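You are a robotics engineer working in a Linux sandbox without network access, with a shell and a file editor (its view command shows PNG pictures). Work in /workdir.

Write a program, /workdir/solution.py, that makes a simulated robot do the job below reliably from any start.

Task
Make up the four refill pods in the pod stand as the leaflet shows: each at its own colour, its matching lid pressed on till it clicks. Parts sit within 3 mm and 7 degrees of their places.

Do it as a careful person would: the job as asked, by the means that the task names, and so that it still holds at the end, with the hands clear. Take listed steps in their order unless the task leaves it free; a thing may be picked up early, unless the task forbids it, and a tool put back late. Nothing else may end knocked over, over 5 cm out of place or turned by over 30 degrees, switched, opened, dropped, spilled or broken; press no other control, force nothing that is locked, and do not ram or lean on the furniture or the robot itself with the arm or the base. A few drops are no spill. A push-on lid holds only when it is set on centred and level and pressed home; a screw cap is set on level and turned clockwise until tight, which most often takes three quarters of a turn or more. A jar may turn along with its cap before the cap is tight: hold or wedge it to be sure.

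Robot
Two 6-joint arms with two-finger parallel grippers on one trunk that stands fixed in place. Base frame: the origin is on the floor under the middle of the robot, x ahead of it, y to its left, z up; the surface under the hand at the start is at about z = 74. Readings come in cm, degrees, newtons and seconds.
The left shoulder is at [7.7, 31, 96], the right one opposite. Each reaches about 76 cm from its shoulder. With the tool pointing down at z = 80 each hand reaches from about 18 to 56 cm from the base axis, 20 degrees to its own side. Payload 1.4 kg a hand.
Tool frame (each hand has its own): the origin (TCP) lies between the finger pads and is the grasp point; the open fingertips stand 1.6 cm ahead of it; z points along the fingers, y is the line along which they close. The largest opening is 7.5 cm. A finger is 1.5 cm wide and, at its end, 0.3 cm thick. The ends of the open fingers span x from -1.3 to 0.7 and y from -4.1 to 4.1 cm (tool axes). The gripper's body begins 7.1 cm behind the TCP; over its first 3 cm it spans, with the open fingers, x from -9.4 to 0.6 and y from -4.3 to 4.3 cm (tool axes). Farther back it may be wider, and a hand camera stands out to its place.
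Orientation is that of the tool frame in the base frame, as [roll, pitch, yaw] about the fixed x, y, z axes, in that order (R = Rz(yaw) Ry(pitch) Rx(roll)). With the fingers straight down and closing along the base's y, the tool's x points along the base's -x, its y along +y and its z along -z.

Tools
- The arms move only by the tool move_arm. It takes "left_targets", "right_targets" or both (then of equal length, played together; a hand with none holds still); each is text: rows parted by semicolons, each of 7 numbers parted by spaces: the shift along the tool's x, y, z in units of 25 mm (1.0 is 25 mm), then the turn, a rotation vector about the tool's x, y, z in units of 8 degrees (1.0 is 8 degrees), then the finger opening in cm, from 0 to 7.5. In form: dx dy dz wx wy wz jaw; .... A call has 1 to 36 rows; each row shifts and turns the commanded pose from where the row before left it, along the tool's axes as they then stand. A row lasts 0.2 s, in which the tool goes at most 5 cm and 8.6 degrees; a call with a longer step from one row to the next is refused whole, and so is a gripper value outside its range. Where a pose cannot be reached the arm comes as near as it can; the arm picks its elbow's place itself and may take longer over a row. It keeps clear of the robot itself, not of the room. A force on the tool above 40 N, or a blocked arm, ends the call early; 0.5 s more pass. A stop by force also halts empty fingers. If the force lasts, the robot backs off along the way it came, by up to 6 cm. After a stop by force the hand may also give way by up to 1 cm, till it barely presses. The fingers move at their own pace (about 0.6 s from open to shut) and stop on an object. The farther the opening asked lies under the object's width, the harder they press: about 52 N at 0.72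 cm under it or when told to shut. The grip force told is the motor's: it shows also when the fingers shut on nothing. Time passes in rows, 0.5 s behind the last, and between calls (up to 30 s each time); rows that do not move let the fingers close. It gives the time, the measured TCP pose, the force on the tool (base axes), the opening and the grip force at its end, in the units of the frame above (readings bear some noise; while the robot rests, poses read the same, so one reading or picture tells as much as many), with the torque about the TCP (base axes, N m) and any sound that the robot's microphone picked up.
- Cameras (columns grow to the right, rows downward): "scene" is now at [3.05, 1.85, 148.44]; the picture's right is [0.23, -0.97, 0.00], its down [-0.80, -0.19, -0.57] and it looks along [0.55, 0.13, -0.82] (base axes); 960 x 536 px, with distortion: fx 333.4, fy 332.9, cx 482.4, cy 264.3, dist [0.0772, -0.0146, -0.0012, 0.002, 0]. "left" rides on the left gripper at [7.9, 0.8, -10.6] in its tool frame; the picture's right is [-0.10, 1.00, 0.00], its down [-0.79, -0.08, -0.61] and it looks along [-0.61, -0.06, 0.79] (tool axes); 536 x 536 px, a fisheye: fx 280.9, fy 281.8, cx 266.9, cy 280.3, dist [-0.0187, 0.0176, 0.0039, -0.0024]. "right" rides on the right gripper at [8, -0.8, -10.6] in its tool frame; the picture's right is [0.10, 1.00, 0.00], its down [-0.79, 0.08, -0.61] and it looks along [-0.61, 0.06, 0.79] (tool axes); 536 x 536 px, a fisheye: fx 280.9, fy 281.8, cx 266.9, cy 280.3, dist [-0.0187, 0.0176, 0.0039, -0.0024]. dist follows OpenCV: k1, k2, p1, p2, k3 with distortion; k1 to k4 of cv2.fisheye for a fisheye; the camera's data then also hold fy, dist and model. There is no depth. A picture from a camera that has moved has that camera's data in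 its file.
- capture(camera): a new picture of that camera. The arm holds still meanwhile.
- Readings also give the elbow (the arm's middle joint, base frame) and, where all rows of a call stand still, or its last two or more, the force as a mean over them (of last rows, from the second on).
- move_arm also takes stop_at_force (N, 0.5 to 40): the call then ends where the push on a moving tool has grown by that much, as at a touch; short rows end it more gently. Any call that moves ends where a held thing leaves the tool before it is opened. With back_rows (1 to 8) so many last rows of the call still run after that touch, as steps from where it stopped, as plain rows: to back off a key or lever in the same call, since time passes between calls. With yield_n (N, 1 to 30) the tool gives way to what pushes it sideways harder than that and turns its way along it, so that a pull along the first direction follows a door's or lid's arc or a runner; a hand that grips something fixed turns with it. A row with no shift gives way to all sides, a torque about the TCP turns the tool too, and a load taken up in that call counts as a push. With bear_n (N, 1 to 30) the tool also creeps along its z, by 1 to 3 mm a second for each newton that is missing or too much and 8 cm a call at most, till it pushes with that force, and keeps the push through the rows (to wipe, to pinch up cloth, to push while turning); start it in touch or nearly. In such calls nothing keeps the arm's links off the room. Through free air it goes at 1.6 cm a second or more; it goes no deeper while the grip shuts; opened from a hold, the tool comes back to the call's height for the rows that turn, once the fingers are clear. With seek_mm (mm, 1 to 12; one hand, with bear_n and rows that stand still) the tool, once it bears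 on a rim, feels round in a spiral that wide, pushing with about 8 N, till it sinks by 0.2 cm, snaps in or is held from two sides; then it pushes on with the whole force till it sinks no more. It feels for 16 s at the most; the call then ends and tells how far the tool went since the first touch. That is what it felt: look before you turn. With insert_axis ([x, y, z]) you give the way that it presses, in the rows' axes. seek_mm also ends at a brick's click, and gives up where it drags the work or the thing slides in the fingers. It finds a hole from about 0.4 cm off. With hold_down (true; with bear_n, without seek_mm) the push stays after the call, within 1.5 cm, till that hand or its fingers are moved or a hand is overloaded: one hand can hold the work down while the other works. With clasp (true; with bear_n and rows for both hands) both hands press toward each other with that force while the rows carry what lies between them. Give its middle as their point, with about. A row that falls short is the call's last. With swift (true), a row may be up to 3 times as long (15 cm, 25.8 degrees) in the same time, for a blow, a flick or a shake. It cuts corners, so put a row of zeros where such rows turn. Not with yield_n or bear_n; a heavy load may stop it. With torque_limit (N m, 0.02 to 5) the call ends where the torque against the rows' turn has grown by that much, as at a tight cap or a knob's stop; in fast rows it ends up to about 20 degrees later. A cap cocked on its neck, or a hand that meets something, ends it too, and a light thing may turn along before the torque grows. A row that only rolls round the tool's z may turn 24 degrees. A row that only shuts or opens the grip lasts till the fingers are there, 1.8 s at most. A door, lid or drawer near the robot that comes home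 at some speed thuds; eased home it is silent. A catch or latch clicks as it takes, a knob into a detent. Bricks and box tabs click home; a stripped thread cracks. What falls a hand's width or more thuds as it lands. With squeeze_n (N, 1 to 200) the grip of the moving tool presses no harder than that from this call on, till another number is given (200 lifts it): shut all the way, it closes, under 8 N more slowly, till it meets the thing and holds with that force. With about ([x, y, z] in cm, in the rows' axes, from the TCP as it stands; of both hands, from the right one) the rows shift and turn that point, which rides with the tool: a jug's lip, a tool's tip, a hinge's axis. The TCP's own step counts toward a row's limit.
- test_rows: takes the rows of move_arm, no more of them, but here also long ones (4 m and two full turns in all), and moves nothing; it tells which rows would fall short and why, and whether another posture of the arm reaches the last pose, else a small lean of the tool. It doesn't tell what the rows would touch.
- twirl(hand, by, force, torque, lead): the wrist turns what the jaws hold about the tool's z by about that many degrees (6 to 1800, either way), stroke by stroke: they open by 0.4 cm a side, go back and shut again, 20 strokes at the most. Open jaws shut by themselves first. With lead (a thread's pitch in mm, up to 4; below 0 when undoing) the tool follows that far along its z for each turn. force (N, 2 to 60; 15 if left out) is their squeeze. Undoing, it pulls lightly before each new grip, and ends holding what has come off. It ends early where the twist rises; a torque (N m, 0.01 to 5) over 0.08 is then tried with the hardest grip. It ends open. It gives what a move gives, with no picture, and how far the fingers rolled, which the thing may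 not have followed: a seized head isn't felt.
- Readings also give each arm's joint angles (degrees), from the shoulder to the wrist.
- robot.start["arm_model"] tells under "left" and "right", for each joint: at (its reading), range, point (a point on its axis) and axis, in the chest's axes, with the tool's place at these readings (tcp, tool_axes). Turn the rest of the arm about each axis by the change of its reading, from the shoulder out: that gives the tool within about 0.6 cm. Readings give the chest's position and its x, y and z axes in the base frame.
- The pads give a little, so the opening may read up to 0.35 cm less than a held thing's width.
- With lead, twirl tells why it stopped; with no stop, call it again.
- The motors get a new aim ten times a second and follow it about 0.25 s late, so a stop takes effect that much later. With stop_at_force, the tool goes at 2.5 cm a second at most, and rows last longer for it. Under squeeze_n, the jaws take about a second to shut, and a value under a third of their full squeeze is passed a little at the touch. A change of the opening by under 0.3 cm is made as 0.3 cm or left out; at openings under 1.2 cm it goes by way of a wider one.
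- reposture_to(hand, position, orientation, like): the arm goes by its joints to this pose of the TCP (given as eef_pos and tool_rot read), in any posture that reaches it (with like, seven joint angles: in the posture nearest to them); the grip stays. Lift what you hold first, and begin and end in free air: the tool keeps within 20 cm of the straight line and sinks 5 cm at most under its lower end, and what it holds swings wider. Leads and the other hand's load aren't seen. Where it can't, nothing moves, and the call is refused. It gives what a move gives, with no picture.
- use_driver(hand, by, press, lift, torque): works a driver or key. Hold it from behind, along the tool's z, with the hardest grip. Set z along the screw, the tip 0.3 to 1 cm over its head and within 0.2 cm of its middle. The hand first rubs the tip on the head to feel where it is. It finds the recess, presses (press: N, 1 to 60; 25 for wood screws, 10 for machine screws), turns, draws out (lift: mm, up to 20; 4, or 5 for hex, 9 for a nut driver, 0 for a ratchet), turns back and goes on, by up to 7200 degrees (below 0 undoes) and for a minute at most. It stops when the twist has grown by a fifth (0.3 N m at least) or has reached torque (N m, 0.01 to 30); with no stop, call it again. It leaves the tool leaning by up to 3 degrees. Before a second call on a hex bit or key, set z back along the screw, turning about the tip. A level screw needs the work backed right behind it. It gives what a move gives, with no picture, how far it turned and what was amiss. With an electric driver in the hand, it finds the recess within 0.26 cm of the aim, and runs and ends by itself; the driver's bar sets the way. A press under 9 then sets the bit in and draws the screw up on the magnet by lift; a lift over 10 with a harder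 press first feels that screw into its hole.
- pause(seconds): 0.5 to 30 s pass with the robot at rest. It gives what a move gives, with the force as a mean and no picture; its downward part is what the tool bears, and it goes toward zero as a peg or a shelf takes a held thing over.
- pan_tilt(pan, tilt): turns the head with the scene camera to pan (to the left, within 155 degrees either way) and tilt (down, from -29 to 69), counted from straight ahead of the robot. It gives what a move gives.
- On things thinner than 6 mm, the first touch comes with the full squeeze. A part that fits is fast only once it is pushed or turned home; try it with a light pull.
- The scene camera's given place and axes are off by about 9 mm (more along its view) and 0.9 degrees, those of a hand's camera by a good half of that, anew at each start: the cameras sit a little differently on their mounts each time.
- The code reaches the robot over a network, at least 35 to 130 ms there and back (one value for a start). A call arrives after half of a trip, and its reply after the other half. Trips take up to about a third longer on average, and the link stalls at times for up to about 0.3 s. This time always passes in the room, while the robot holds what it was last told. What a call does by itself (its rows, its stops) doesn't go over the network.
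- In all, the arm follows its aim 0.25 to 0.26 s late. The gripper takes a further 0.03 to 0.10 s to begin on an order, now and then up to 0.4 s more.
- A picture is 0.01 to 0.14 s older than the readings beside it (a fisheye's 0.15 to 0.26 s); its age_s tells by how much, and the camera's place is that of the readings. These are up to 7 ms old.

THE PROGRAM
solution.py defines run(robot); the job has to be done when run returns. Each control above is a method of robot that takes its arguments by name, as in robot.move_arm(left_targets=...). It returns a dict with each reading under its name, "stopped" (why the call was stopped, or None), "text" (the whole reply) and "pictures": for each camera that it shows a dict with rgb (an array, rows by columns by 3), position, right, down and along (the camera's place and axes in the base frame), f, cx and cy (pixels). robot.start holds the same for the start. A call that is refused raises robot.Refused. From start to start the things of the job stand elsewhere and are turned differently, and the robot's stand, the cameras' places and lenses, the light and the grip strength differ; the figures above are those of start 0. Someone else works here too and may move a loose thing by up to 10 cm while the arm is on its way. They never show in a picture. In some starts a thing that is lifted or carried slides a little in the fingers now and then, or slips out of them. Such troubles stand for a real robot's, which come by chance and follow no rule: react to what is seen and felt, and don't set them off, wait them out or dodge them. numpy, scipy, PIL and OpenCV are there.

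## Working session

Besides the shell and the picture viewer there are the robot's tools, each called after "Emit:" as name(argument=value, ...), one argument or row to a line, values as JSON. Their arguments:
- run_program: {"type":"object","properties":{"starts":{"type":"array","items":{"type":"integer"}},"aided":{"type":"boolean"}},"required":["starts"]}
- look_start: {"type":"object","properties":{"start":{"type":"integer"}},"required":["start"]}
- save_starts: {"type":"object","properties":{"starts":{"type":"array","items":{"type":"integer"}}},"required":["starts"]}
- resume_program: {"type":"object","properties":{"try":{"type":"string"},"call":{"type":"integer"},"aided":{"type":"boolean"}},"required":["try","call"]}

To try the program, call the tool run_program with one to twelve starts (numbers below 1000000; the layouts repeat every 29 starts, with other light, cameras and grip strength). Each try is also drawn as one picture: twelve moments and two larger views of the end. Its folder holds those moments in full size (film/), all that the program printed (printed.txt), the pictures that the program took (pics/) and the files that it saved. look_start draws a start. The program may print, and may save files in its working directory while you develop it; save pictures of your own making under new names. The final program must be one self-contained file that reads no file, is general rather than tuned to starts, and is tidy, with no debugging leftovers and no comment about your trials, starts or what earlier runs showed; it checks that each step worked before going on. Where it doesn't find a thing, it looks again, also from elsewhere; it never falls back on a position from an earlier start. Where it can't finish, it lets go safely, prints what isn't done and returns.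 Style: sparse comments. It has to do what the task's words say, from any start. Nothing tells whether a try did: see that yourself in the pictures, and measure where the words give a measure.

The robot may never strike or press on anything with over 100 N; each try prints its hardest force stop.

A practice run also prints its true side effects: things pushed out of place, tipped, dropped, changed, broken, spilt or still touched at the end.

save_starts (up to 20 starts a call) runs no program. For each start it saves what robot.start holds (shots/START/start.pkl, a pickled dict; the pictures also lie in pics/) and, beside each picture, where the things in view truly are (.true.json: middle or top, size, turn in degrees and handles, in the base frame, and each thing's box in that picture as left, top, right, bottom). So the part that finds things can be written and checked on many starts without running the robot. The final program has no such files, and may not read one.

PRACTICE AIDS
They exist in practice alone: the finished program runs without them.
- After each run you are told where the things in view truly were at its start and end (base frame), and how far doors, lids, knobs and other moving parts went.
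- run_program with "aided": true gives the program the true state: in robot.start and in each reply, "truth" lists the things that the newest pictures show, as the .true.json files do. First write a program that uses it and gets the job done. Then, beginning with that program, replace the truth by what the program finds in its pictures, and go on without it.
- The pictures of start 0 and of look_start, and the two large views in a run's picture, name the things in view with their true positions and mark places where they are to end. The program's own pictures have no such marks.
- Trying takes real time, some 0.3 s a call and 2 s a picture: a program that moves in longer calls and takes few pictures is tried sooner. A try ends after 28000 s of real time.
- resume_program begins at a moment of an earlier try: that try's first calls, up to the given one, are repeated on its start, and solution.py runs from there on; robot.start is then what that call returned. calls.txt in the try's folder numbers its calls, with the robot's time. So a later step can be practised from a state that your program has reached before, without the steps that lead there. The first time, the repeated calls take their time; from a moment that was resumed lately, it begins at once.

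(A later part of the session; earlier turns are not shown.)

```bash
cd /workdir; ls; ls runs; wc -l src/*; cat mk.sh; cat src/a_vision.py
```

```text
ba.py
ba2.py
ba3.py
base0.py
geo.py
geo2.py
kin.py
mk.sh
off.py
pics
replay.py
runs
shots
solution.py
src
start0
tmp
vis0.py
002_start1
004_start1
005_start1
005_start7
006_start1
007_start3
008_start3
009_start16
009_start4
  581 src/a_vision.py
  152 src/b_arm.py
  507 src/c_job.py
  151 src/z_dev.py
 1391 total
#!/bin/sh
# mk.sh [checkpoint] : dev build
cat src/a_vision.py src/b_arm.py src/c_job.py src/z_dev.py > solution.py
[ -n "$1" ] && echo "RESUME = '/workdir/$1'" >> solution.py
exit 0
"""Makes up four refill pods in their stand: cups, then baskets, then discs, then lids.

The hand cameras are matched against edge models of the stand, the parts and the fingers.
That gives the place of each part and also calibrates the arms, whose readings are some degrees off.
Lengths are in cm, in the base frame unless a name says otherwise.
"""
from copy import copy

import cv2
import numpy as np
from scipy.linalg import block_diag
from scipy.ndimage import map_coordinates, uniform_filter1d
from scipy.spatial.transform import Rotation

UP = np.array([0.0, 0.0, 1.0])
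DEG = np.pi / 180
TABLE_Z = 74.0
TRAY_Z = TABLE_Z + 0.4
TABLE_AREA = np.array([[22.0, -48.0], [66.0, 72.0]])
TABLE_RGB = np.array([0.917, 1.098, 0.984])
OPEN = 7.5
COLOURS = ('red', 'yellow', 'green', 'blue')
TINT = {'red': (0.82, -0.41, -0.41), 'yellow': (0.41, 0.41, -0.82), 'green': (-0.47, 0.75, -0.47),
        'blue': (-0.71, 0.0, 0.71), None: (0.0, 0.0, 1.0)}
BRIGHT = np.full(3, 0.58)

# Outlines of the round parts as (radius, height) from the foot up.
PROFILE = {
    'cup': [(1.70, 0.0), (2.08, 2.48), (2.51, 2.50), (2.53, 2.80), (2.30, 2.82), (2.17, 3.48)],
    'basket': [(1.70, 0.0), (1.85, 0.30), (1.85, 3.80)],
    'disc': [(1.55, 0.17), (1.55, 0.19), (0.57, 0.20), (0.57, 1.15)],
    'lid': [(2.51, 0.0), (2.53, 2.15), (2.35, 2.345)],
    'ring': [(2.565, 2.0), (2.565, 3.6)],
}
MOUTH = {'cup': (1.955, 3.5), 'basket': (1.713, 3.785), 'ring': (2.165, 3.61)}
DOTS = (1.126, 0.108, 0.19)  # a disc's twelve holes: radius of their ring, their own, height
DIMPLE = 0.51  # radius of the dent in a lid's top
HOLE_X = 7.8 * np.array([-1.5, -0.5, 0.5, 1.5])
PLATE = (15.92, 3.93, 0.5, 1.93)  # half length, half width, heights of the lower and upper edge
LABEL = (2.52, -3.72, -2.79, 2.05)  # half length, from y, to y, height

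# Outline of a finger in tool axes, y counted from its pad.
FINGER = np.array([[-4.93, 0.17, -3.5], [-0.77, 0.0, 1.6], [0.58, 0.0, 1.6], [0.58, 0.275, 1.6],
                   [0.66, 0.70, -1.18], [0.77, 1.55, -3.5], [0.9, 2.6, -6.2], [-7.0, 0.2, -6.2]])


def unit(v):
    return v / (np.linalg.norm(v, axis=-1, keepdims=True) + 1e-12)


def turn(rotvec):
    return cv2.Rodrigues(np.array(rotvec, float))[0]


def turn_of(matrix):
    return Rotation.from_matrix(matrix).as_rotvec()


def heading(angle):
    return np.stack([np.cos(angle), np.sin(angle), np.zeros_like(angle)], -1)


def flat_distance(a, b):
    return float(np.hypot(a[0] - b[0], a[1] - b[1]))


def on_table(points):
    return ((points[..., :2] > TABLE_AREA[0]) & (points[..., :2] < TABLE_AREA[1])).all(-1)


def lattice(span, cell, dims=2):
    steps = np.arange(-round(span / cell), round(span / cell) + 1) * cell
    return np.stack(np.meshgrid(steps, steps, steps if dims == 3 else [0.0], indexing='ij'), -1).reshape(-1, 3)


def hits(profile, eye, points, reach):
    """Whether the rays from eye, out to reach times the way to each point, meet a round body."""
    d = points - eye
    dz = np.where(np.abs(d[:, 2]) < 1e-9, 1e-9, d[:, 2])
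    out = np.zeros(len(points), bool)
    for (r0, z0), (r1, z1) in zip(profile, profile[1:]):
        t0, t1 = (z0 - eye[2]) / dz, (z1 - eye[2]) / dz
        lo, hi = np.maximum(np.minimum(t0, t1), 0), np.minimum(np.maximum(t0, t1), reach)
        slope = (r1 - r0) / (z1 - z0)
        r = r0 + slope * (eye[2] - z0)
        a = d[:, 0] ** 2 + d[:, 1] ** 2 - (slope * dz) ** 2
        b = d[:, :2] @ eye[:2] - r * slope * dz
        c = eye[:2] @ eye[:2] - r * r
        for t in (lo, hi, np.clip(-b / np.maximum(a, 1e-9), lo, hi)):
            out |= (lo < hi) & ((a * t + 2 * b) * t + c < 0)
    return out


def edge_rows(points, tangents, outward, channel, tag):
    """Edge samples: point, tangent, outward direction, the colour that falls outward, a tag."""
    n = len(points)
    return np.hstack([points] + [np.broadcast_to(v, (n, 3)) for v in (tangents, outward, channel)]
                     + [np.full((n, 1), tag)])


def circle_rows(radius, z, channel, tag, angles=None):
    if angles is None:
        count = int(14 + 16 * radius)
        angles = (np.arange(count) + 0.5) * 2 * np.pi / count
    out = heading(angles)
    return edge_rows(out * np.reshape(radius, (-1, 1)) + UP * np.reshape(z, (-1, 1)),
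                     np.cross(UP, out), out, channel, tag)


def line_rows(a, b, outward, channel, tag, spacing=0.6):
    a, b = np.array(a, float), np.array(b, float)
    count = max(2, int(np.linalg.norm(b - a) / spacing))
    share = (np.arange(count) + 1) / (count + 1)
    return edge_rows(a + share[:, None] * (b - a), unit(b - a), outward, channel, tag)


def edge_normals(rows, eye):
    normal = unit(np.cross(rows[:, 3:6], rows[:, :3] - eye))
    return normal * np.sign((normal * rows[:, 6:9]).sum(1))[:, None]


def silhouette_rows(profile, eye, channel):
    rows = [circle_rows(r, z, channel, k) for k, (r, z) in enumerate(profile)]
    for k, ((r0, z0), (r1, z1)) in enumerate(zip(profile, profile[1:])):
        share = np.arange(0.15, z1 - z0 - 0.1, 0.25) / (z1 - z0)
        cos = (r0 + (r1 - r0) * (eye[2] - z0) / (z1 - z0)) / (np.hypot(*eye[:2]) + 1e-9)
        if abs(cos) < 0.95 and len(share):
            for side in (-1, 1):
                angles = np.full(len(share), np.arctan2(eye[1], eye[0]) + side * np.arccos(cos))
                rows.append(circle_rows(r0 + share * (r1 - r0), z0 + share * (z1 - z0), channel, 10 + k, angles))
    rows = np.vstack(rows)
    return rows[~hits(profile, eye, rows[:, :3] + 0.012 * edge_normals(rows, eye), 9.0)]


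class Body:
    """Something with a pose whose edges can be looked for; slack is the doubt in that pose."""

    def __init__(self, pos, rot=None):
        self.pos = np.array(pos, float)
        self.rot = np.eye(3) if rot is None else rot
        self.slack = np.array([2.0, 2.0, 0.02, 0.05 * DEG, 0.05 * DEG, 10 * DEG])
        self.pivot = np.zeros(3)
        self.moved = np.zeros(6)
        self.match = 0.0
        self.seen = 0

    def local(self, points):
        return (points - self.pos) @ self.rot

    def world(self, points):
        return np.asarray(points) @ self.rot.T + self.pos

    def shift(self, step):
        centre, rot = self.world(self.pivot), turn(step[3:])
        self.pos = centre + rot @ (self.pos - centre) + step[:3]
        self.rot = rot @ self.rot
        self.moved = self.moved + step

    def edges(self, eye):
        rows = self.local_edges(self.local(eye))
        rows[:, :9] = (rows[:, :9].reshape(-1, 3) @ self.rot.T).reshape(-1, 9)
        rows[:, :3] += self.pos
        return rows


class Part(Body):
    def __init__(self, kind, colour, pos, rot=None):
        super().__init__(pos, rot)
        self.kind, self.colour = kind, colour
        self.radius, self.height = np.max(PROFILE[kind], 0)
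        self.pivot = UP * (self.height if kind in MOUTH else self.height / 2)
        self.seated = self.filled = False

    def top(self):
        return self.pos[2] + self.height

    def lean(self):
        return np.arccos(np.clip(self.rot[2, 2], -1, 1))

    def placed(self, pos, rot):
        """A copy, taken from the frame with this pose into the one that holds that frame."""
        return Part(self.kind, self.colour, pos + rot @ self.pos, rot @ self.rot)

    def relative_to(self, pos, rot):
        return self.placed(-pos @ rot, rot.T)

    def gap(self, points):
        x = self.local(points)
        return np.maximum(np.hypot(x[:, 0], x[:, 1]) - self.radius, x[:, 2] - self.height)

    def doubt(self, across, height, lean):
        self.slack = np.array([across, across, height, lean + 1e-4, lean + 1e-4, 3 * DEG * (self.kind == 'disc') + 1e-4])
        return self

    def __str__(self):
        return f'{self.colour} {self.kind}' if self.colour else self.kind

    def local_edges(self, eye):
        rows = [np.zeros((0, 13))]
        if self.kind in ('cup', 'lid') or self.kind == 'disc' and not self.seated:
            outline = silhouette_rows(PROFILE[self.kind], eye, TINT[self.colour])
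            # On the near side a seated part meets its own colour, or its mirror image in the ring.
            rows.append(outline[(outline[:, 6:9] @ unit(eye * [1, 1, 0]) < 0.45) | (not self.seated)])
        if self.kind in MOUTH and eye[2] > self.height + 1 and not (self.filled and self.kind == 'cup'):
            rows.append(circle_rows(*MOUTH[self.kind], -BRIGHT, 20))
        if self.kind == 'basket' and self.seated:
            rows.append(circle_rows(*PROFILE['basket'][-1], BRIGHT, 21))
        if self.kind == 'lid':
            toward = np.arctan2(eye[1], eye[0])
            rows.append(circle_rows(*PROFILE['lid'][1], BRIGHT, 24, toward + np.linspace(-1, 1, 15)))
            rows.append(circle_rows(DIMPLE, self.height, -BRIGHT, 25, toward + np.pi + np.linspace(-1.3, 1.3, 9)))
        if self.kind == 'disc':
            ring, radius, z = DOTS
            dot = circle_rows(radius, z, -BRIGHT, 22, np.arange(4) * np.pi / 2 + np.arctan2(eye[1], eye[0]))
            dots = np.vstack([dot + np.r_[ring * heading(k * np.pi / 6), np.zeros(10)] for k in range(12)])
            rows.append(dots[~hits(PROFILE['disc'], eye, dots[:, :3] + 0.05 * UP, 1.0)])
            if self.seated:
                rows.append(circle_rows(*PROFILE['disc'][-1], BRIGHT, 23))
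        return np.vstack(rows)

    def hides(self, eye, points):
        eye, points = self.local(eye), self.local(points)
        hidden = hits(PROFILE[self.kind], eye, points, 1.0)
        if self.kind in MOUTH:
            radius, z = MOUTH[self.kind]
            crossing = eye + (points - eye) * ((eye[2] - z) / np.maximum(eye[2] - points[:, 2:], 1e-6))
            hidden &= np.maximum(np.hypot(*crossing.T[:2]), np.hypot(*points.T[:2])) > radius
        return hidden


class Stand(Body):
    """The stand with the parts seated in it; pods holds those for each colour, in the stand's frame."""
    kind = 'stand'

    def __init__(self, xy, yaw, pods):
        super().__init__([xy[0], xy[1], TABLE_Z], turn(UP * yaw))
        self.pods = pods

    def yaw(self):
        return np.arctan2(self.rot[1, 0], self.rot[0, 0])

    def hole(self, colour):
        return self.world([HOLE_X[COLOURS.index(colour)], 0, PLATE[3]])

    def contents(self):
        return [part for parts in self.pods.values() for part in parts]

    def top(self):
        return self.pos[2] + max([MOUTH['ring'][1]] + [part.top() for part in self.contents()])

    def without(self, colour):
        other = copy(self)
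        other.pods = {**self.pods, colour: []}
        return other

    def gap(self, points):
        x = self.local(points)
        plate = np.max(np.c_[np.abs(x[:, :2]), x[:, 2]] - [PLATE[0], PLATE[1], PLATE[3]], 1)
        radius, top = PROFILE['ring'][1]
        rings = np.maximum(np.hypot(np.abs(x[:, :1] - HOLE_X).min(1), x[:, 1]) - radius, x[:, 2] - top)
        return np.min([plate, rings] + [part.gap(x) for part in self.contents()], 0)

    def covers(self, points, margin):
        return (np.abs(self.local(points)[..., :2]) < np.array(PLATE[:2]) + margin).all(-1)

    def local_edges(self, eye):
        x, y, low, top = PLATE
        corners = np.array([[-x, -y, 0], [x, -y, 0], [x, y, 0], [-x, y, 0]])
        rows = []
        for k in range(4):
            a, b = corners[k], corners[(k + 1) % 4]
            out = np.cross(unit(b - a), UP)
            if (eye - a) @ out < -1:
                rows.append(line_rows(a + top * UP, b + top * UP, out, -BRIGHT, k))
            elif (eye - a) @ out > 1 and k > 0:
                rows.append(line_rows(a + low * UP, b + low * UP, out, -BRIGHT, 4 + k))
        half, y0, y1, z = LABEL
        for colour, x in zip(COLOURS, HOLE_X):
            corners = np.array([[x - half, y0, z], [x + half, y0, z], [x + half, y1, z], [x - half, y1, z]])
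            for k in range(4):
                a, b = corners[k], corners[(k + 1) % 4]
                rows.append(line_rows(a, b, np.cross(unit(b - a), UP), TINT[colour], 30, 0.4))
            if not self.pods[colour]:
                inner = circle_rows(*MOUTH['ring'], -BRIGHT, 20)
                inner = inner[inner[:, 6:9] @ (eye - [x, 0, 0]) > -0.1 * (eye[2] - 3)]
                rows.append(np.vstack([inner, circle_rows(*PROFILE['ring'][1], BRIGHT, 21)]) + np.eye(13)[0] * x)
        rows = np.vstack(rows)
        return rows[~self.local_hides(eye, rows[:, :3] + 0.03 * UP)]

    def local_hides(self, eye, points):
        return np.any([hits(PROFILE['ring'], eye - [x, 0, 0], points - [x, 0, 0], 1.0) for x in HOLE_X]
                      + [part.hides(eye, points) for part in self.contents() if part.kind != 'disc'], 0)

    def hides(self, eye, points):
        return self.local_hides(self.local(eye), self.local(points))


class Fingers(Body):
    kind = 'fingers'

    def __init__(self, tcp, tool, opening):
        super().__init__(tcp, tool)
        self.opening = opening
        self.slack = np.r_[[0.5] * 3, [0.4 * DEG] * 3]

    def outline(self, side):
        return (FINGER + [0, self.opening / 2, 0]) * [1, side, 1]

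    def local_edges(self, eye):
        rows = []
        for side in (-1, 1):
            v = self.outline(side)
            rows += [line_rows(v[0], v[1], [0, -side, 0], -BRIGHT, 0, 0.5),
                     line_rows(v[2], v[3], UP, -BRIGHT, 1),
                     line_rows(v[3], v[4], [0, side, 0], -BRIGHT, 2, 0.35),
                     line_rows(v[4], v[5], [0, side, 0], -BRIGHT, 3, 0.3)]
        return np.vstack(rows)


class View(Body):
    """A hand camera's picture, balanced on the table's colour so that the table's brightness is 1."""

    def __init__(self, picture, lens, fingers, cov, tone):
        super().__init__(fingers.world(lens[0]), fingers.rot @ lens[1])
        self.pivot, self.cov, self.moved_cov = self.local(fingers.pos), cov, cov
        self.focal = np.array([picture['f'], picture['fy']])
        self.centre = np.array([picture['cx'], picture['cy']])
        self.dist = np.r_[np.array(picture['dist'])[::-1], 1.0]
        self.size = np.array(picture['rgb'].shape[1::-1])
        self.occluders, self.held = [], None
        self.lens_rot, self.opening = lens[1], fingers.opening
        self.whole = np.zeros(self.size[::-1], np.uint8)
        cv2.circle(self.whole, tuple(self.centre.astype(int)), int(1.08 * self.focal[0]), 1, -1)
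        self.whole[:4] = self.whole[-4:] = self.whole[:, :4] = self.whole[:, -4:] = 0
        self.free = self.whole * (self.gripper_mask(fingers) == 0)
        rgb = cv2.GaussianBlur(picture['rgb'].astype(np.float32), (0, 0), 0.6)
        smooth = cv2.GaussianBlur(rgb, (0, 0), 0.8)
        self.tone = self.table_tone(smooth, tone)
        gain = (TABLE_RGB / self.tone).astype(np.float32)
        self.rgb, logs = rgb * gain, np.log(smooth * gain + 0.03)
        red, blue, light = logs[..., 0] - logs[..., 1], logs[..., 2] - logs[..., 1], self.rgb.mean(2)
        self.layers = {
            'red': (red > 0.45) & (blue > -0.5),
            'yellow': (blue < -0.45) & (red > -0.05) & (red < 0.6),
            'green': (red < -0.36) & (blue < -0.2),
            'blue': (blue > 0.3) & (red < 0),
            'table': (np.abs(red + 0.18) < 0.1) & (np.abs(blue + 0.11) < 0.1) & (light > 0.4),
            'dark': (light < 0.68) & (red > -0.12) & (red < 0.4) & (np.abs(blue) < 0.3),
            'white': np.clip((blue + 0.25) / 0.1, 0.6, 4) * ((light > 0.55) & (np.abs(red) < 0.3) & (np.abs(blue) < 0.3)),
        }

    def project(self, points):
        x = self.local(points)
        radius = np.hypot(x[..., 0], x[..., 1]) + 1e-12
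        angle = np.minimum(np.arctan2(radius, x[..., 2]), 1.4)
        return x[..., :2] * (angle * np.polyval(self.dist, angle ** 2) / radius)[..., None] * self.focal + self.centre

    def gripper_mask(self, fingers):
        mask = np.zeros_like(self.whole)
        bar = np.array([[0.9, y, -5.9] for y in (-9, -4, 0, 4, 9)] + [[4, y, -11.5] for y in (9, 4, 0, -4, -9)])
        for outline in (fingers.outline(-1), fingers.outline(1), bar):
            dense = np.vstack([np.linspace(a, b, 6) for a, b in zip(outline, np.roll(outline, -1, 0))])
            cv2.fillPoly(mask, [np.round(self.project(fingers.world(dense))).astype(np.int32)], 1)
        return cv2.dilate(mask, np.ones((7, 7), np.uint8))

    def table_tone(self, rgb, tone):
        """The table's colour in this picture, sought near the one it last had."""
        points = lattice(34, 0.5) + [self.pos[0], self.pos[1], TABLE_Z]
        points = points[on_table(points)]
        samples = self.sample(rgb, self.project(points[self.visible(points)])) + 1
        tone = np.median(samples, 0) if tone is None else tone
        for _ in range(3):
            alike = np.log(samples / tone).std(1) < 0.045
            if alike.sum() > 100:
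                tone = np.median(samples[alike], 0)
        return tone

    def sample(self, image, uv):
        col, row = np.moveaxis(np.clip(np.round(uv), 0, self.size - 1).astype(int), -1, 0)
        return image[row, col]

    def sight(self, body):
        """The pixels where a body can show: the fingers hide neither themselves nor a wide held part."""
        unmasked = body is not None and (body.kind == 'fingers' or body is self.held and body.kind != 'disc')
        return self.whole if unmasked else self.free

    def visible(self, points, body=None):
        ok = self.sample(self.sight(body), self.project(points)) > 0
        if body is not None and body is self.held and body.kind in ('cup', 'lid'):
            _, y, z = self.lens_rot @ (self.local(points) - self.pivot).T
            ok &= (np.abs(y) < self.opening / 2 - 0.15) | (z > 1.7)
        for other in self.occluders:
            if other is not body and ok.any():
                ok[ok] = ~other.hides(self.pos, points[ok])
        return ok

    def expected_edges(self, body):
        """The body's edges in sight: rows, 3-D normals, pixels, pixel normals, pixels per cm."""
        rows = body.edges(self.pos)
        normal = edge_normals(rows, self.pos)
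        margin = normal * np.linalg.norm(rows[:, :3] - self.pos, axis=1, keepdims=True) * 2 / self.focal[0]
        ok = self.visible(rows[:, :3] + margin + 0.03 * UP, body) & self.visible(rows[:, :3] - margin + 0.03 * UP, body)
        rows, normal = rows[ok], normal[ok]
        uv = self.project(rows[:, :3])
        across = unit((self.project(rows[:, :3] + 0.01 * rows[:, 3:6]) - uv)[:, ::-1] * [1, -1])
        scale = ((self.project(rows[:, :3] + 0.01 * normal) - uv) * across).sum(1) * 100
        return rows, normal, uv, across * np.sign(scale)[:, None], np.abs(scale)

    def measure(self, body, reach):
        """For each edge sample: point, gradient, miss in pixels, whether an edge was found, tag."""
        rows, normal, uv, across, scale = self.expected_edges(body)
        steps = np.arange(-reach - 1, reach + 1.01, 0.5)
        at = uv[:, None] + steps[:, None] * across[:, None]
        level = sum(rows[:, 9 + c, None] * map_coordinates(self.rgb[..., c], [at[..., 1], at[..., 0]], order=1,
                                                           mode='nearest') for c in range(3))
        fall = level[:, :-2] - level[:, 2:]
        a, b, c = fall[:, :-2], fall[:, 1:-1], fall[:, 2:]
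        peaks = np.where((b >= a) & (b >= c), b, 0) * np.exp(-0.5 * (steps[2:-2] / reach) ** 2)
        index = np.arange(len(rows)), peaks.argmax(1)
        miss = steps[2:-2][index[1]] + 0.25 * (a - c)[index] / np.minimum((a - 2 * b + c)[index], -1e-6)
        return rows[:, :3], normal * scale[:, None], miss, peaks[index] > 0.03, rows[:, 12]

    def fit(self, bodies, reaches=(4, 2.5, 1.5, 1.5), camera=True):
        """Moves the bodies, and the camera, until the model's edges lie on the picture's."""
        everything = [self] + list(bodies)
        prior = block_diag(np.linalg.inv(self.cov) if camera else 1e12 * np.eye(6),
                           *[np.diag(body.slack ** -2.0) for body in bodies])
        for reach in reaches:
            blocks, misses = [], []
            for k, body in enumerate(bodies, 1):
                points, gradient, miss, found, _ = self.measure(body, reach)
                body.seen = len(points)
                body.match = np.mean(found & (np.abs(miss) < 0.9)) if len(points) else 0.0
                points, gradient = points[found], gradient[found]
                block = np.zeros((len(points), len(prior)))
                for slot, sign in ((0, -1), (k, 1)):
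                    lever = points - everything[slot].world(everything[slot].pivot)
                    block[:, 6 * slot:6 * slot + 6] = sign * np.hstack([gradient, np.cross(lever, gradient)])
                blocks.append(block)
                misses.append(miss[found])
            jac, miss = np.vstack(blocks), np.concatenate(misses)
            total = np.concatenate([self.moved * camera] + [body.moved for body in bodies])
            step = np.zeros(len(prior))
            for width in (reach, 0.5 * reach, 0.3 * reach, 0.3 * reach):
                weighted = jac.T * (0.4 * reach) ** -2 / (1 + ((jac @ step - miss) / width) ** 2)
                info = weighted @ jac + prior
                step = np.linalg.solve(info, weighted @ miss - prior @ total)
            for body, part in zip(everything, step.reshape(-1, 6)):
                body.shift(part)
        if camera:
            self.moved_cov = np.linalg.inv(info)[:6, :6]

    def slide(self, body, offsets):
        """Shifts the body by that offset which puts its edges on the strongest matching ones."""
        rows, _, _, across, _ = self.expected_edges(body)
        rows, across = rows[rows[:, 12] != 22], across[rows[:, 12] != 22]
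        if not len(rows):
            return
        rows, across = rows[::1 + len(rows) // 160], across[::1 + len(rows) // 160]
        smooth = cv2.GaussianBlur(self.rgb, (0, 0), 1.2)
        uv = self.project(rows[:, :3] + offsets[:, None])
        fall = ((self.sample(smooth, uv - 1.5 * across) - self.sample(smooth, uv + 1.5 * across)) * rows[:, 9:12]).sum(2)
        body.shift(np.r_[offsets[(np.tanh(fall / 0.12) * self.sample(self.sight(body), uv)).sum(1).argmax()], 0, 0, 0])

    def top_view(self, centre, z, span, cell):
        """A level grid at height z, its pixels, and which of them the picture shows."""
        points = lattice(span, cell) + [centre[0], centre[1], z]
        points = points.reshape(2 * round(span / cell) + 1, -1, 3)
        uv = self.project(points)
        known = self.sample(self.free, uv) * (np.linalg.norm(points - self.pos, axis=2) < 48)
        return points, uv, known.astype(np.float32)

    def share(self, layer, points, body=None):
        """How much of what is in sight of these points belongs to a colour layer."""
        points = points[self.visible(points, body)]
        return float(np.mean(self.sample(self.layers[layer], self.project(points)))) if len(points) else 0.0

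    def spin_disc(self, disc, offsets=np.zeros((1, 3))):
        """Shifts and turns a disc onto its ring of holes, and tells how well that ring shows."""
        angles = np.arange(96) * 2 * np.pi / 96
        points = disc.world(heading(angles) * DOTS[0] + UP * DOTS[2])
        ok = self.visible(points, disc) & ~disc.hides(self.pos, points + 0.05 * UP)
        uv = self.project(points + offsets[:, None])
        level = map_coordinates(self.rgb.mean(2), [uv[..., 1], uv[..., 0]], order=1)
        dark = (uniform_filter1d(level, 8, mode='wrap') - level)[:, ok]
        wave = dark @ np.exp(12j * angles[ok]) / (np.sqrt(ok.sum() * (dark ** 2).sum(1) / 2) + 0.1)
        best = (np.abs(wave) * np.abs(dark @ np.exp(12j * angles[ok]))).argmax()
        disc.shift(np.r_[offsets[best], 0, 0, 0])
        disc.rot = disc.rot @ turn(UP * np.angle(wave[best]) / 12)
        return abs(wave[best])

    def confirms(self, part):
        """Whether enough of a fitted part is in sight, and its edges and its face both look right."""
        if part.seen < 0.4 * len(part.edges(self.pos)) or part.match < 0.62:
            return False
        if part.kind == 'disc':
            return self.spin_disc(part) > 0.45
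        face = lattice(1.0, 0.25) + UP * (part.height + 0.03)
        return self.share(part.colour or 'dark', part.world(face), part) > 0.7

    def blobs(self, layer, height, radius, centre, span):
        """Places near a centre where a colour layer shows a round patch."""
        points, uv, known = self.top_view(centre, TRAY_Z + height, span + 3, 0.2)
        field = self.sample(self.layers[layer], uv).astype(np.float32)
        if layer == 'white':
            known = known * (field > 0)
        distance = np.linalg.norm(lattice(3.6, 0.2), axis=1).reshape(37, 37)

        def mean(kernel):
            kernel = (kernel / kernel.sum()).astype(np.float32)
            cover = cv2.filter2D(known, -1, kernel)
            return cv2.filter2D(field * known, -1, kernel) / np.maximum(cover, 0.05), cover

        (inside, cover), (around, _) = mean(distance < radius), mean(np.abs(distance - radius - 0.9) < 0.4)
        score = (inside - around * (1.0 if layer == 'white' else 0.7)) * np.minimum(cover / 0.6, 1)
        score[np.linalg.norm(points[..., :2] - centre[:2], axis=2) > span] = 0
        for other in self.occluders:
            if other.kind == 'stand':
                score[other.covers(points, 0.5)] = 0
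        peaks = []
        while score.max() > 0.3 and len(peaks) < 8:
            peaks.append(points[np.unravel_index(score.argmax(), score.shape)])
            score[np.linalg.norm(points - peaks[-1], axis=2) < radius + 1.2] = 0
        return peaks

    def find_parts(self, centre, span):
        """The parts that stand upright on the table or a tray within span of a place."""
        guesses = [(kind, colour, peak) for colour in COLOURS for kind, height in (('cup', 2.6), ('lid', 1.4))
                   for peak in self.blobs(colour, height, 2.0, centre, span)[:2]]
        guesses += [('basket', None, peak) for peak in self.blobs('dark', 3.8, 1.5, centre, span)]
        guesses += [('disc', None, peak) for peak in self.blobs('white', 0.3, 1.4, centre, span)]
        found = []
        for part in sorted(filter(None, [self.match_part(*guess) for guess in guesses]), key=lambda part: -part.match):
            if all(flat_distance(part.pos, other.pos) > 3 and (not part.colour or str(part) != str(other))
                   for other in found):
                found.append(part)
        return found

    def match_part(self, kind, colour, near):
        sway = np.sqrt(self.moved_cov[3, 3] + self.moved_cov[4, 4])
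        part = Part(kind, colour, [near[0], near[1], TRAY_Z]).doubt(3.0, 0.3 + 20 * sway, sway)
        everything = self.occluders
        self.occluders = [other for other in everything
                          if other is self.held or other.kind == 'stand' or flat_distance(other.pos, near) > 3]
        self.slide(part, lattice(1.2 if colour else 0.6, 0.1))
        if kind == 'disc':
            self.spin_disc(part, lattice(0.3, 0.06))
        self.fit([part], (4, 2.5, 1.5, 1.5) if sway > DEG else (2.5, 1.5, 1.5), camera=False)
        good = abs(part.moved[2]) < 0.9 + 50 * sway and self.confirms(part)
        if good and self.share('table', part.world(circle_rows(part.radius + 0.6, 0, UP, 0)[:, :3]), part) > 0.45:
            part.moved[2] += TRAY_Z - TABLE_Z
        self.occluders = everything
        return part.doubt(3.0, 0.12, 0) if good else None

    def find_stand(self, centre, span):
        """Where the stand may be, by its dark plate: a place and a direction, give or take half a turn."""
        cell = 0.5
        points, uv, known = self.top_view(centre, TABLE_Z + 1.5, span + 18, cell)
        field = (self.sample(self.layers['dark'], uv) * 1.0 - self.sample(self.layers['table'], uv)) * known
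        window = lattice(18, cell).reshape(73, 73, 3)
        best = (-np.inf,)
        for yaw in np.arange(0, 180, 4) * DEG:
            beyond = (np.abs(window @ turn(UP * yaw))[..., :2] - PLATE[:2]).max(2)
            inside, around = beyond < -0.3, np.abs(beyond - 1.6) < 0.8
            score = cv2.filter2D(field, -1, inside / inside.sum() - 0.7 * around / around.sum(),
                                 borderType=cv2.BORDER_CONSTANT)[36:-36, 36:-36]
            index = np.unravel_index(score.argmax(), score.shape)
            if score[index] > best[0]:
                best = score[index], points[36:-36, 36:-36][index], yaw
        return best[1:]

    def match_stand(self, guess, span, reaches):
        """The stand fitted from a guess, and a copy of this view with the camera's pose set right by it."""
        stand, view = copy(guess), copy(self)
        view.occluders = [stand] + [other for other in self.occluders if other.kind != 'stand']
        view.slide(stand, lattice(span, span / 14))
        view.fit([stand], reaches + (4, 2.5, 1.5, 1.5))
        _, _, miss, found, tags = view.measure(stand, 1.5)
        labels = (found & (np.abs(miss) < 0.9))[tags == 30]
        stand.match = min(stand.match, labels.sum() / max(len(labels), 20))
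        return stand, view
```

```bash
cd /workdir; cat src/b_arm.py
```

```text
def tool(yaw, tilt):
    """Fingers down, leaning by tilt toward the heading yaw; the camera is on the near side."""
    return turn(UP * yaw) @ turn([0, np.pi - tilt, 0])


def camera_axes(picture):
    return Rotation.from_matrix(np.array([picture['right'], picture['down'], picture['along']]).T).as_matrix()


class Arm:
    """Moves a hand in true coordinates. The errors of its readings are learnt from its pictures."""
    JOINTS = [0, 1, 3, 4, 5, 6]

    def __init__(self, robot, side):
        self.robot, self.side = robot, side
        model = robot.start['arm_model'][side]
        chest, axes = np.array(robot.start['chest position']), np.array(robot.start['chest axes'])
        self.at = np.array(model['at'])[self.JOINTS] * DEG
        self.limits = np.array(model['range'])[self.JOINTS].T * DEG
        self.points = np.array(model['point'])[self.JOINTS] @ axes + chest
        self.axes = unit(np.array(model['axis'])[self.JOINTS] @ axes)
        self.tip = model['tcp'] @ axes + chest, Rotation.from_matrix((model['tool_axes'] @ axes).T).as_matrix()
        # Joint offsets, sag of three joints, shift of the base, turn of the camera's mount.
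        self.errors = np.zeros(15)
        self.errors_cov = np.diag(np.r_[np.array([1.5, 1.5, 1.5, 3, 3, 3, 0.5, 0.5, 0.5]) * DEG,
                                        [0.7] * 3, [0.4 * DEG] * 3] ** 2)
        self.rest = np.zeros(3), np.eye(3)
        self.note(robot.start)
        self.jaw, self.held, self.clicked = OPEN, None, False
        picture = robot.start['pictures'][side]
        self.given_lens = (picture['position'] - self.read_pos) @ self.read_rot, self.read_rot.T @ camera_axes(picture)
        self.lens, self.lens_fits, self.tone = self.given_lens, [], None
        self.find_lens(picture)

    def note(self, reply):
        self.read_pos = np.array(reply[self.side + '_eef_pos'])
        self.read_rot = Rotation.from_euler('xyz', reply[self.side + '_tool_rot'], degrees=True).as_matrix()
        self.q = np.array(reply[self.side + '_joint angles'])[self.JOINTS] * DEG
        self.opening = reply[self.side + '_grip_width']
        self.force = np.array(reply[self.side + '_wrist_force'])

    def find_lens(self, picture):
        """Finds how the camera sits on the hand from the outline of the open fingers."""
        fingers = Fingers(self.read_pos, self.read_rot, self.opening)
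        view = View(picture, self.given_lens, fingers, np.eye(6), self.tone)
        view.slide(fingers, lattice(1.44, 0.12, 3))
        view.fit([fingers], (4, 3, 2, 1.5, 1.5), camera=False)
        self.tone = view.tone
        if fingers.match > 0.72:
            self.lens_fits.append(np.r_[fingers.local(view.pos), turn_of(fingers.rot.T @ self.read_rot)])
            mean = np.median(self.lens_fits, 0)
            self.lens = mean[:3], turn(mean[3:]) @ self.given_lens[1]

    def forward(self, q):
        rot, shift, points, axes = np.eye(3), np.zeros(3), [], []
        for point, axis, angle in zip(self.points, self.axes, q - self.at):
            points.append(rot @ point + shift)
            axes.append(rot @ axis)
            rot = rot @ turn(axis * angle)
            shift = points[-1] - rot @ point
        pos = rot @ self.tip[0] + shift
        return pos, rot @ self.tip[1], np.hstack([np.cross(axes, pos - np.array(points)), axes]).T

    def inverse(self, pos, rot, margin=0.0):
        """Joint angles for a read pose, and whether they reach it that far inside their limits."""
        q, weight = self.at, np.array([1, 1, 1, 20, 20, 20])
        for _ in range(25):
            now_pos, now_rot, jac = self.forward(q)
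            miss = weight * np.r_[pos - now_pos, turn_of(rot @ now_rot.T)]
            if np.linalg.norm(miss) < 0.05:
                return q, True
            jac = jac * weight[:, None]
            step = np.linalg.solve(jac.T @ jac + 0.3 * np.eye(6), jac.T @ miss)
            q = np.clip(q + step * min(1, 0.5 / np.abs(step).max()), self.limits[0] + margin, self.limits[1] - margin)
        return q, False

    def deviation(self, q):
        """Shift and turn from the read to the true pose, and how they depend on the errors."""
        pos, rot, jac = self.forward(q)
        lever = jac[2, 1:4] / 30
        true_pos, true_rot, _ = self.forward(q + self.errors[:6] + np.r_[0, self.errors[6:9] * lever, 0, 0])
        return (true_pos - pos + self.errors[9:12] + self.rest[0],
                self.rest[1] @ true_rot @ turn(self.errors[12:]) @ rot.T,
                np.hstack([jac, jac[:, 1:4] * lever, block_diag(np.eye(3), rot)]))

    def pose(self):
        shift, spin, _ = self.deviation(self.q)
        return self.read_pos + shift, spin @ self.read_rot

    def as_read(self, pos, rot, rounds=2):
        shift, spin, _ = self.deviation(self.q)
        for _ in range(rounds):
            shift, spin, _ = self.deviation(self.inverse(pos - shift, spin.T @ rot)[0])
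        return pos - shift, spin.T @ rot

    def bearing(self, pos):
        return np.arctan2(pos[1] - self.points[0, 1], pos[0] - self.points[0, 0])

    def reaches(self, pos, rot):
        farther = pos + 1.3 * heading(self.bearing(pos))
        q, ok = self.inverse(*self.as_read(farther, rot, 1), margin=5 * DEG)
        return ok and np.linalg.svd(self.forward(q)[2][:3, :3], compute_uv=False)[-1] > 2.0

    def send(self, rows, **options):
        text = ';'.join(' '.join(f'{value:.5f}' for value in (*row, self.jaw)) for row in rows)
        reply = self.robot.move_arm(**{self.side + '_targets': text}, **options)
        self.note(reply)
        self.clicked |= any('snap' in line or 'click' in line for line in reply['text'].splitlines() if 'heard' in line)
        return reply

    def move(self, *poses, pace=3.0, **options):
        """Goes in straight lines through true poses, by pace cm a row; no rotation given, none is made."""
        rows, last_pos, last_rot = [], self.read_pos, self.read_rot
        for pos, rot in poses:
            pos, rot = (pos - self.deviation(self.q)[0], last_rot) if rot is None else self.as_read(pos, rot)
            shift, spin = (pos - last_pos) @ last_rot, turn_of(last_rot.T @ rot)
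            count = int(max(np.linalg.norm(shift) / pace, np.linalg.norm(spin) / (7 * DEG))) + 1
            rows += [np.r_[shift @ turn(spin * k / count) / 2.5, spin / (8 * DEG)] / count for k in range(count)]
            last_pos, last_rot = pos, rot
        rows.append(np.zeros(6))
        for first in range(0, len(rows), 36):
            reply = self.send(rows[first:first + 36], **options)
            if reply['stopped']:
                break
        return reply

    def grip(self, jaw, **options):
        self.jaw = jaw
        return self.send([np.zeros(6)] * 2, **options)

    def look(self):
        picture = self.robot.capture(camera=self.side)['pictures'][self.side]
        self.read_rot = camera_axes(picture) @ self.given_lens[1].T
        self.read_pos = picture['position'] - self.read_rot @ self.given_lens[0]
        if len(self.lens_fits) < 5 and self.opening > OPEN - 0.1:
            self.find_lens(picture)
        self.rest = np.zeros(3), np.eye(3)
        basis = self.deviation(self.q)[2]
        cov = basis @ self.errors_cov @ basis.T + np.diag([0.06] * 3 + [0.2 * DEG] * 3) ** 2
        view = View(picture, self.lens, Fingers(*self.pose(), self.opening), cov, self.tone)
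        self.tone = view.tone
        return view

    def learn(self, view):
        """Takes over the pose that a fitted view has found for the hand."""
        gain = self.errors_cov @ self.deviation(self.q)[2].T @ np.linalg.inv(view.cov)
        self.errors = self.errors + gain @ view.moved
        self.errors_cov = self.errors_cov - gain @ (view.cov - view.moved_cov) @ gain.T
        pos, rot = self.pose()
        self.rest = view.world(view.pivot) - pos, view.rot @ self.lens[1].T @ rot.T
```

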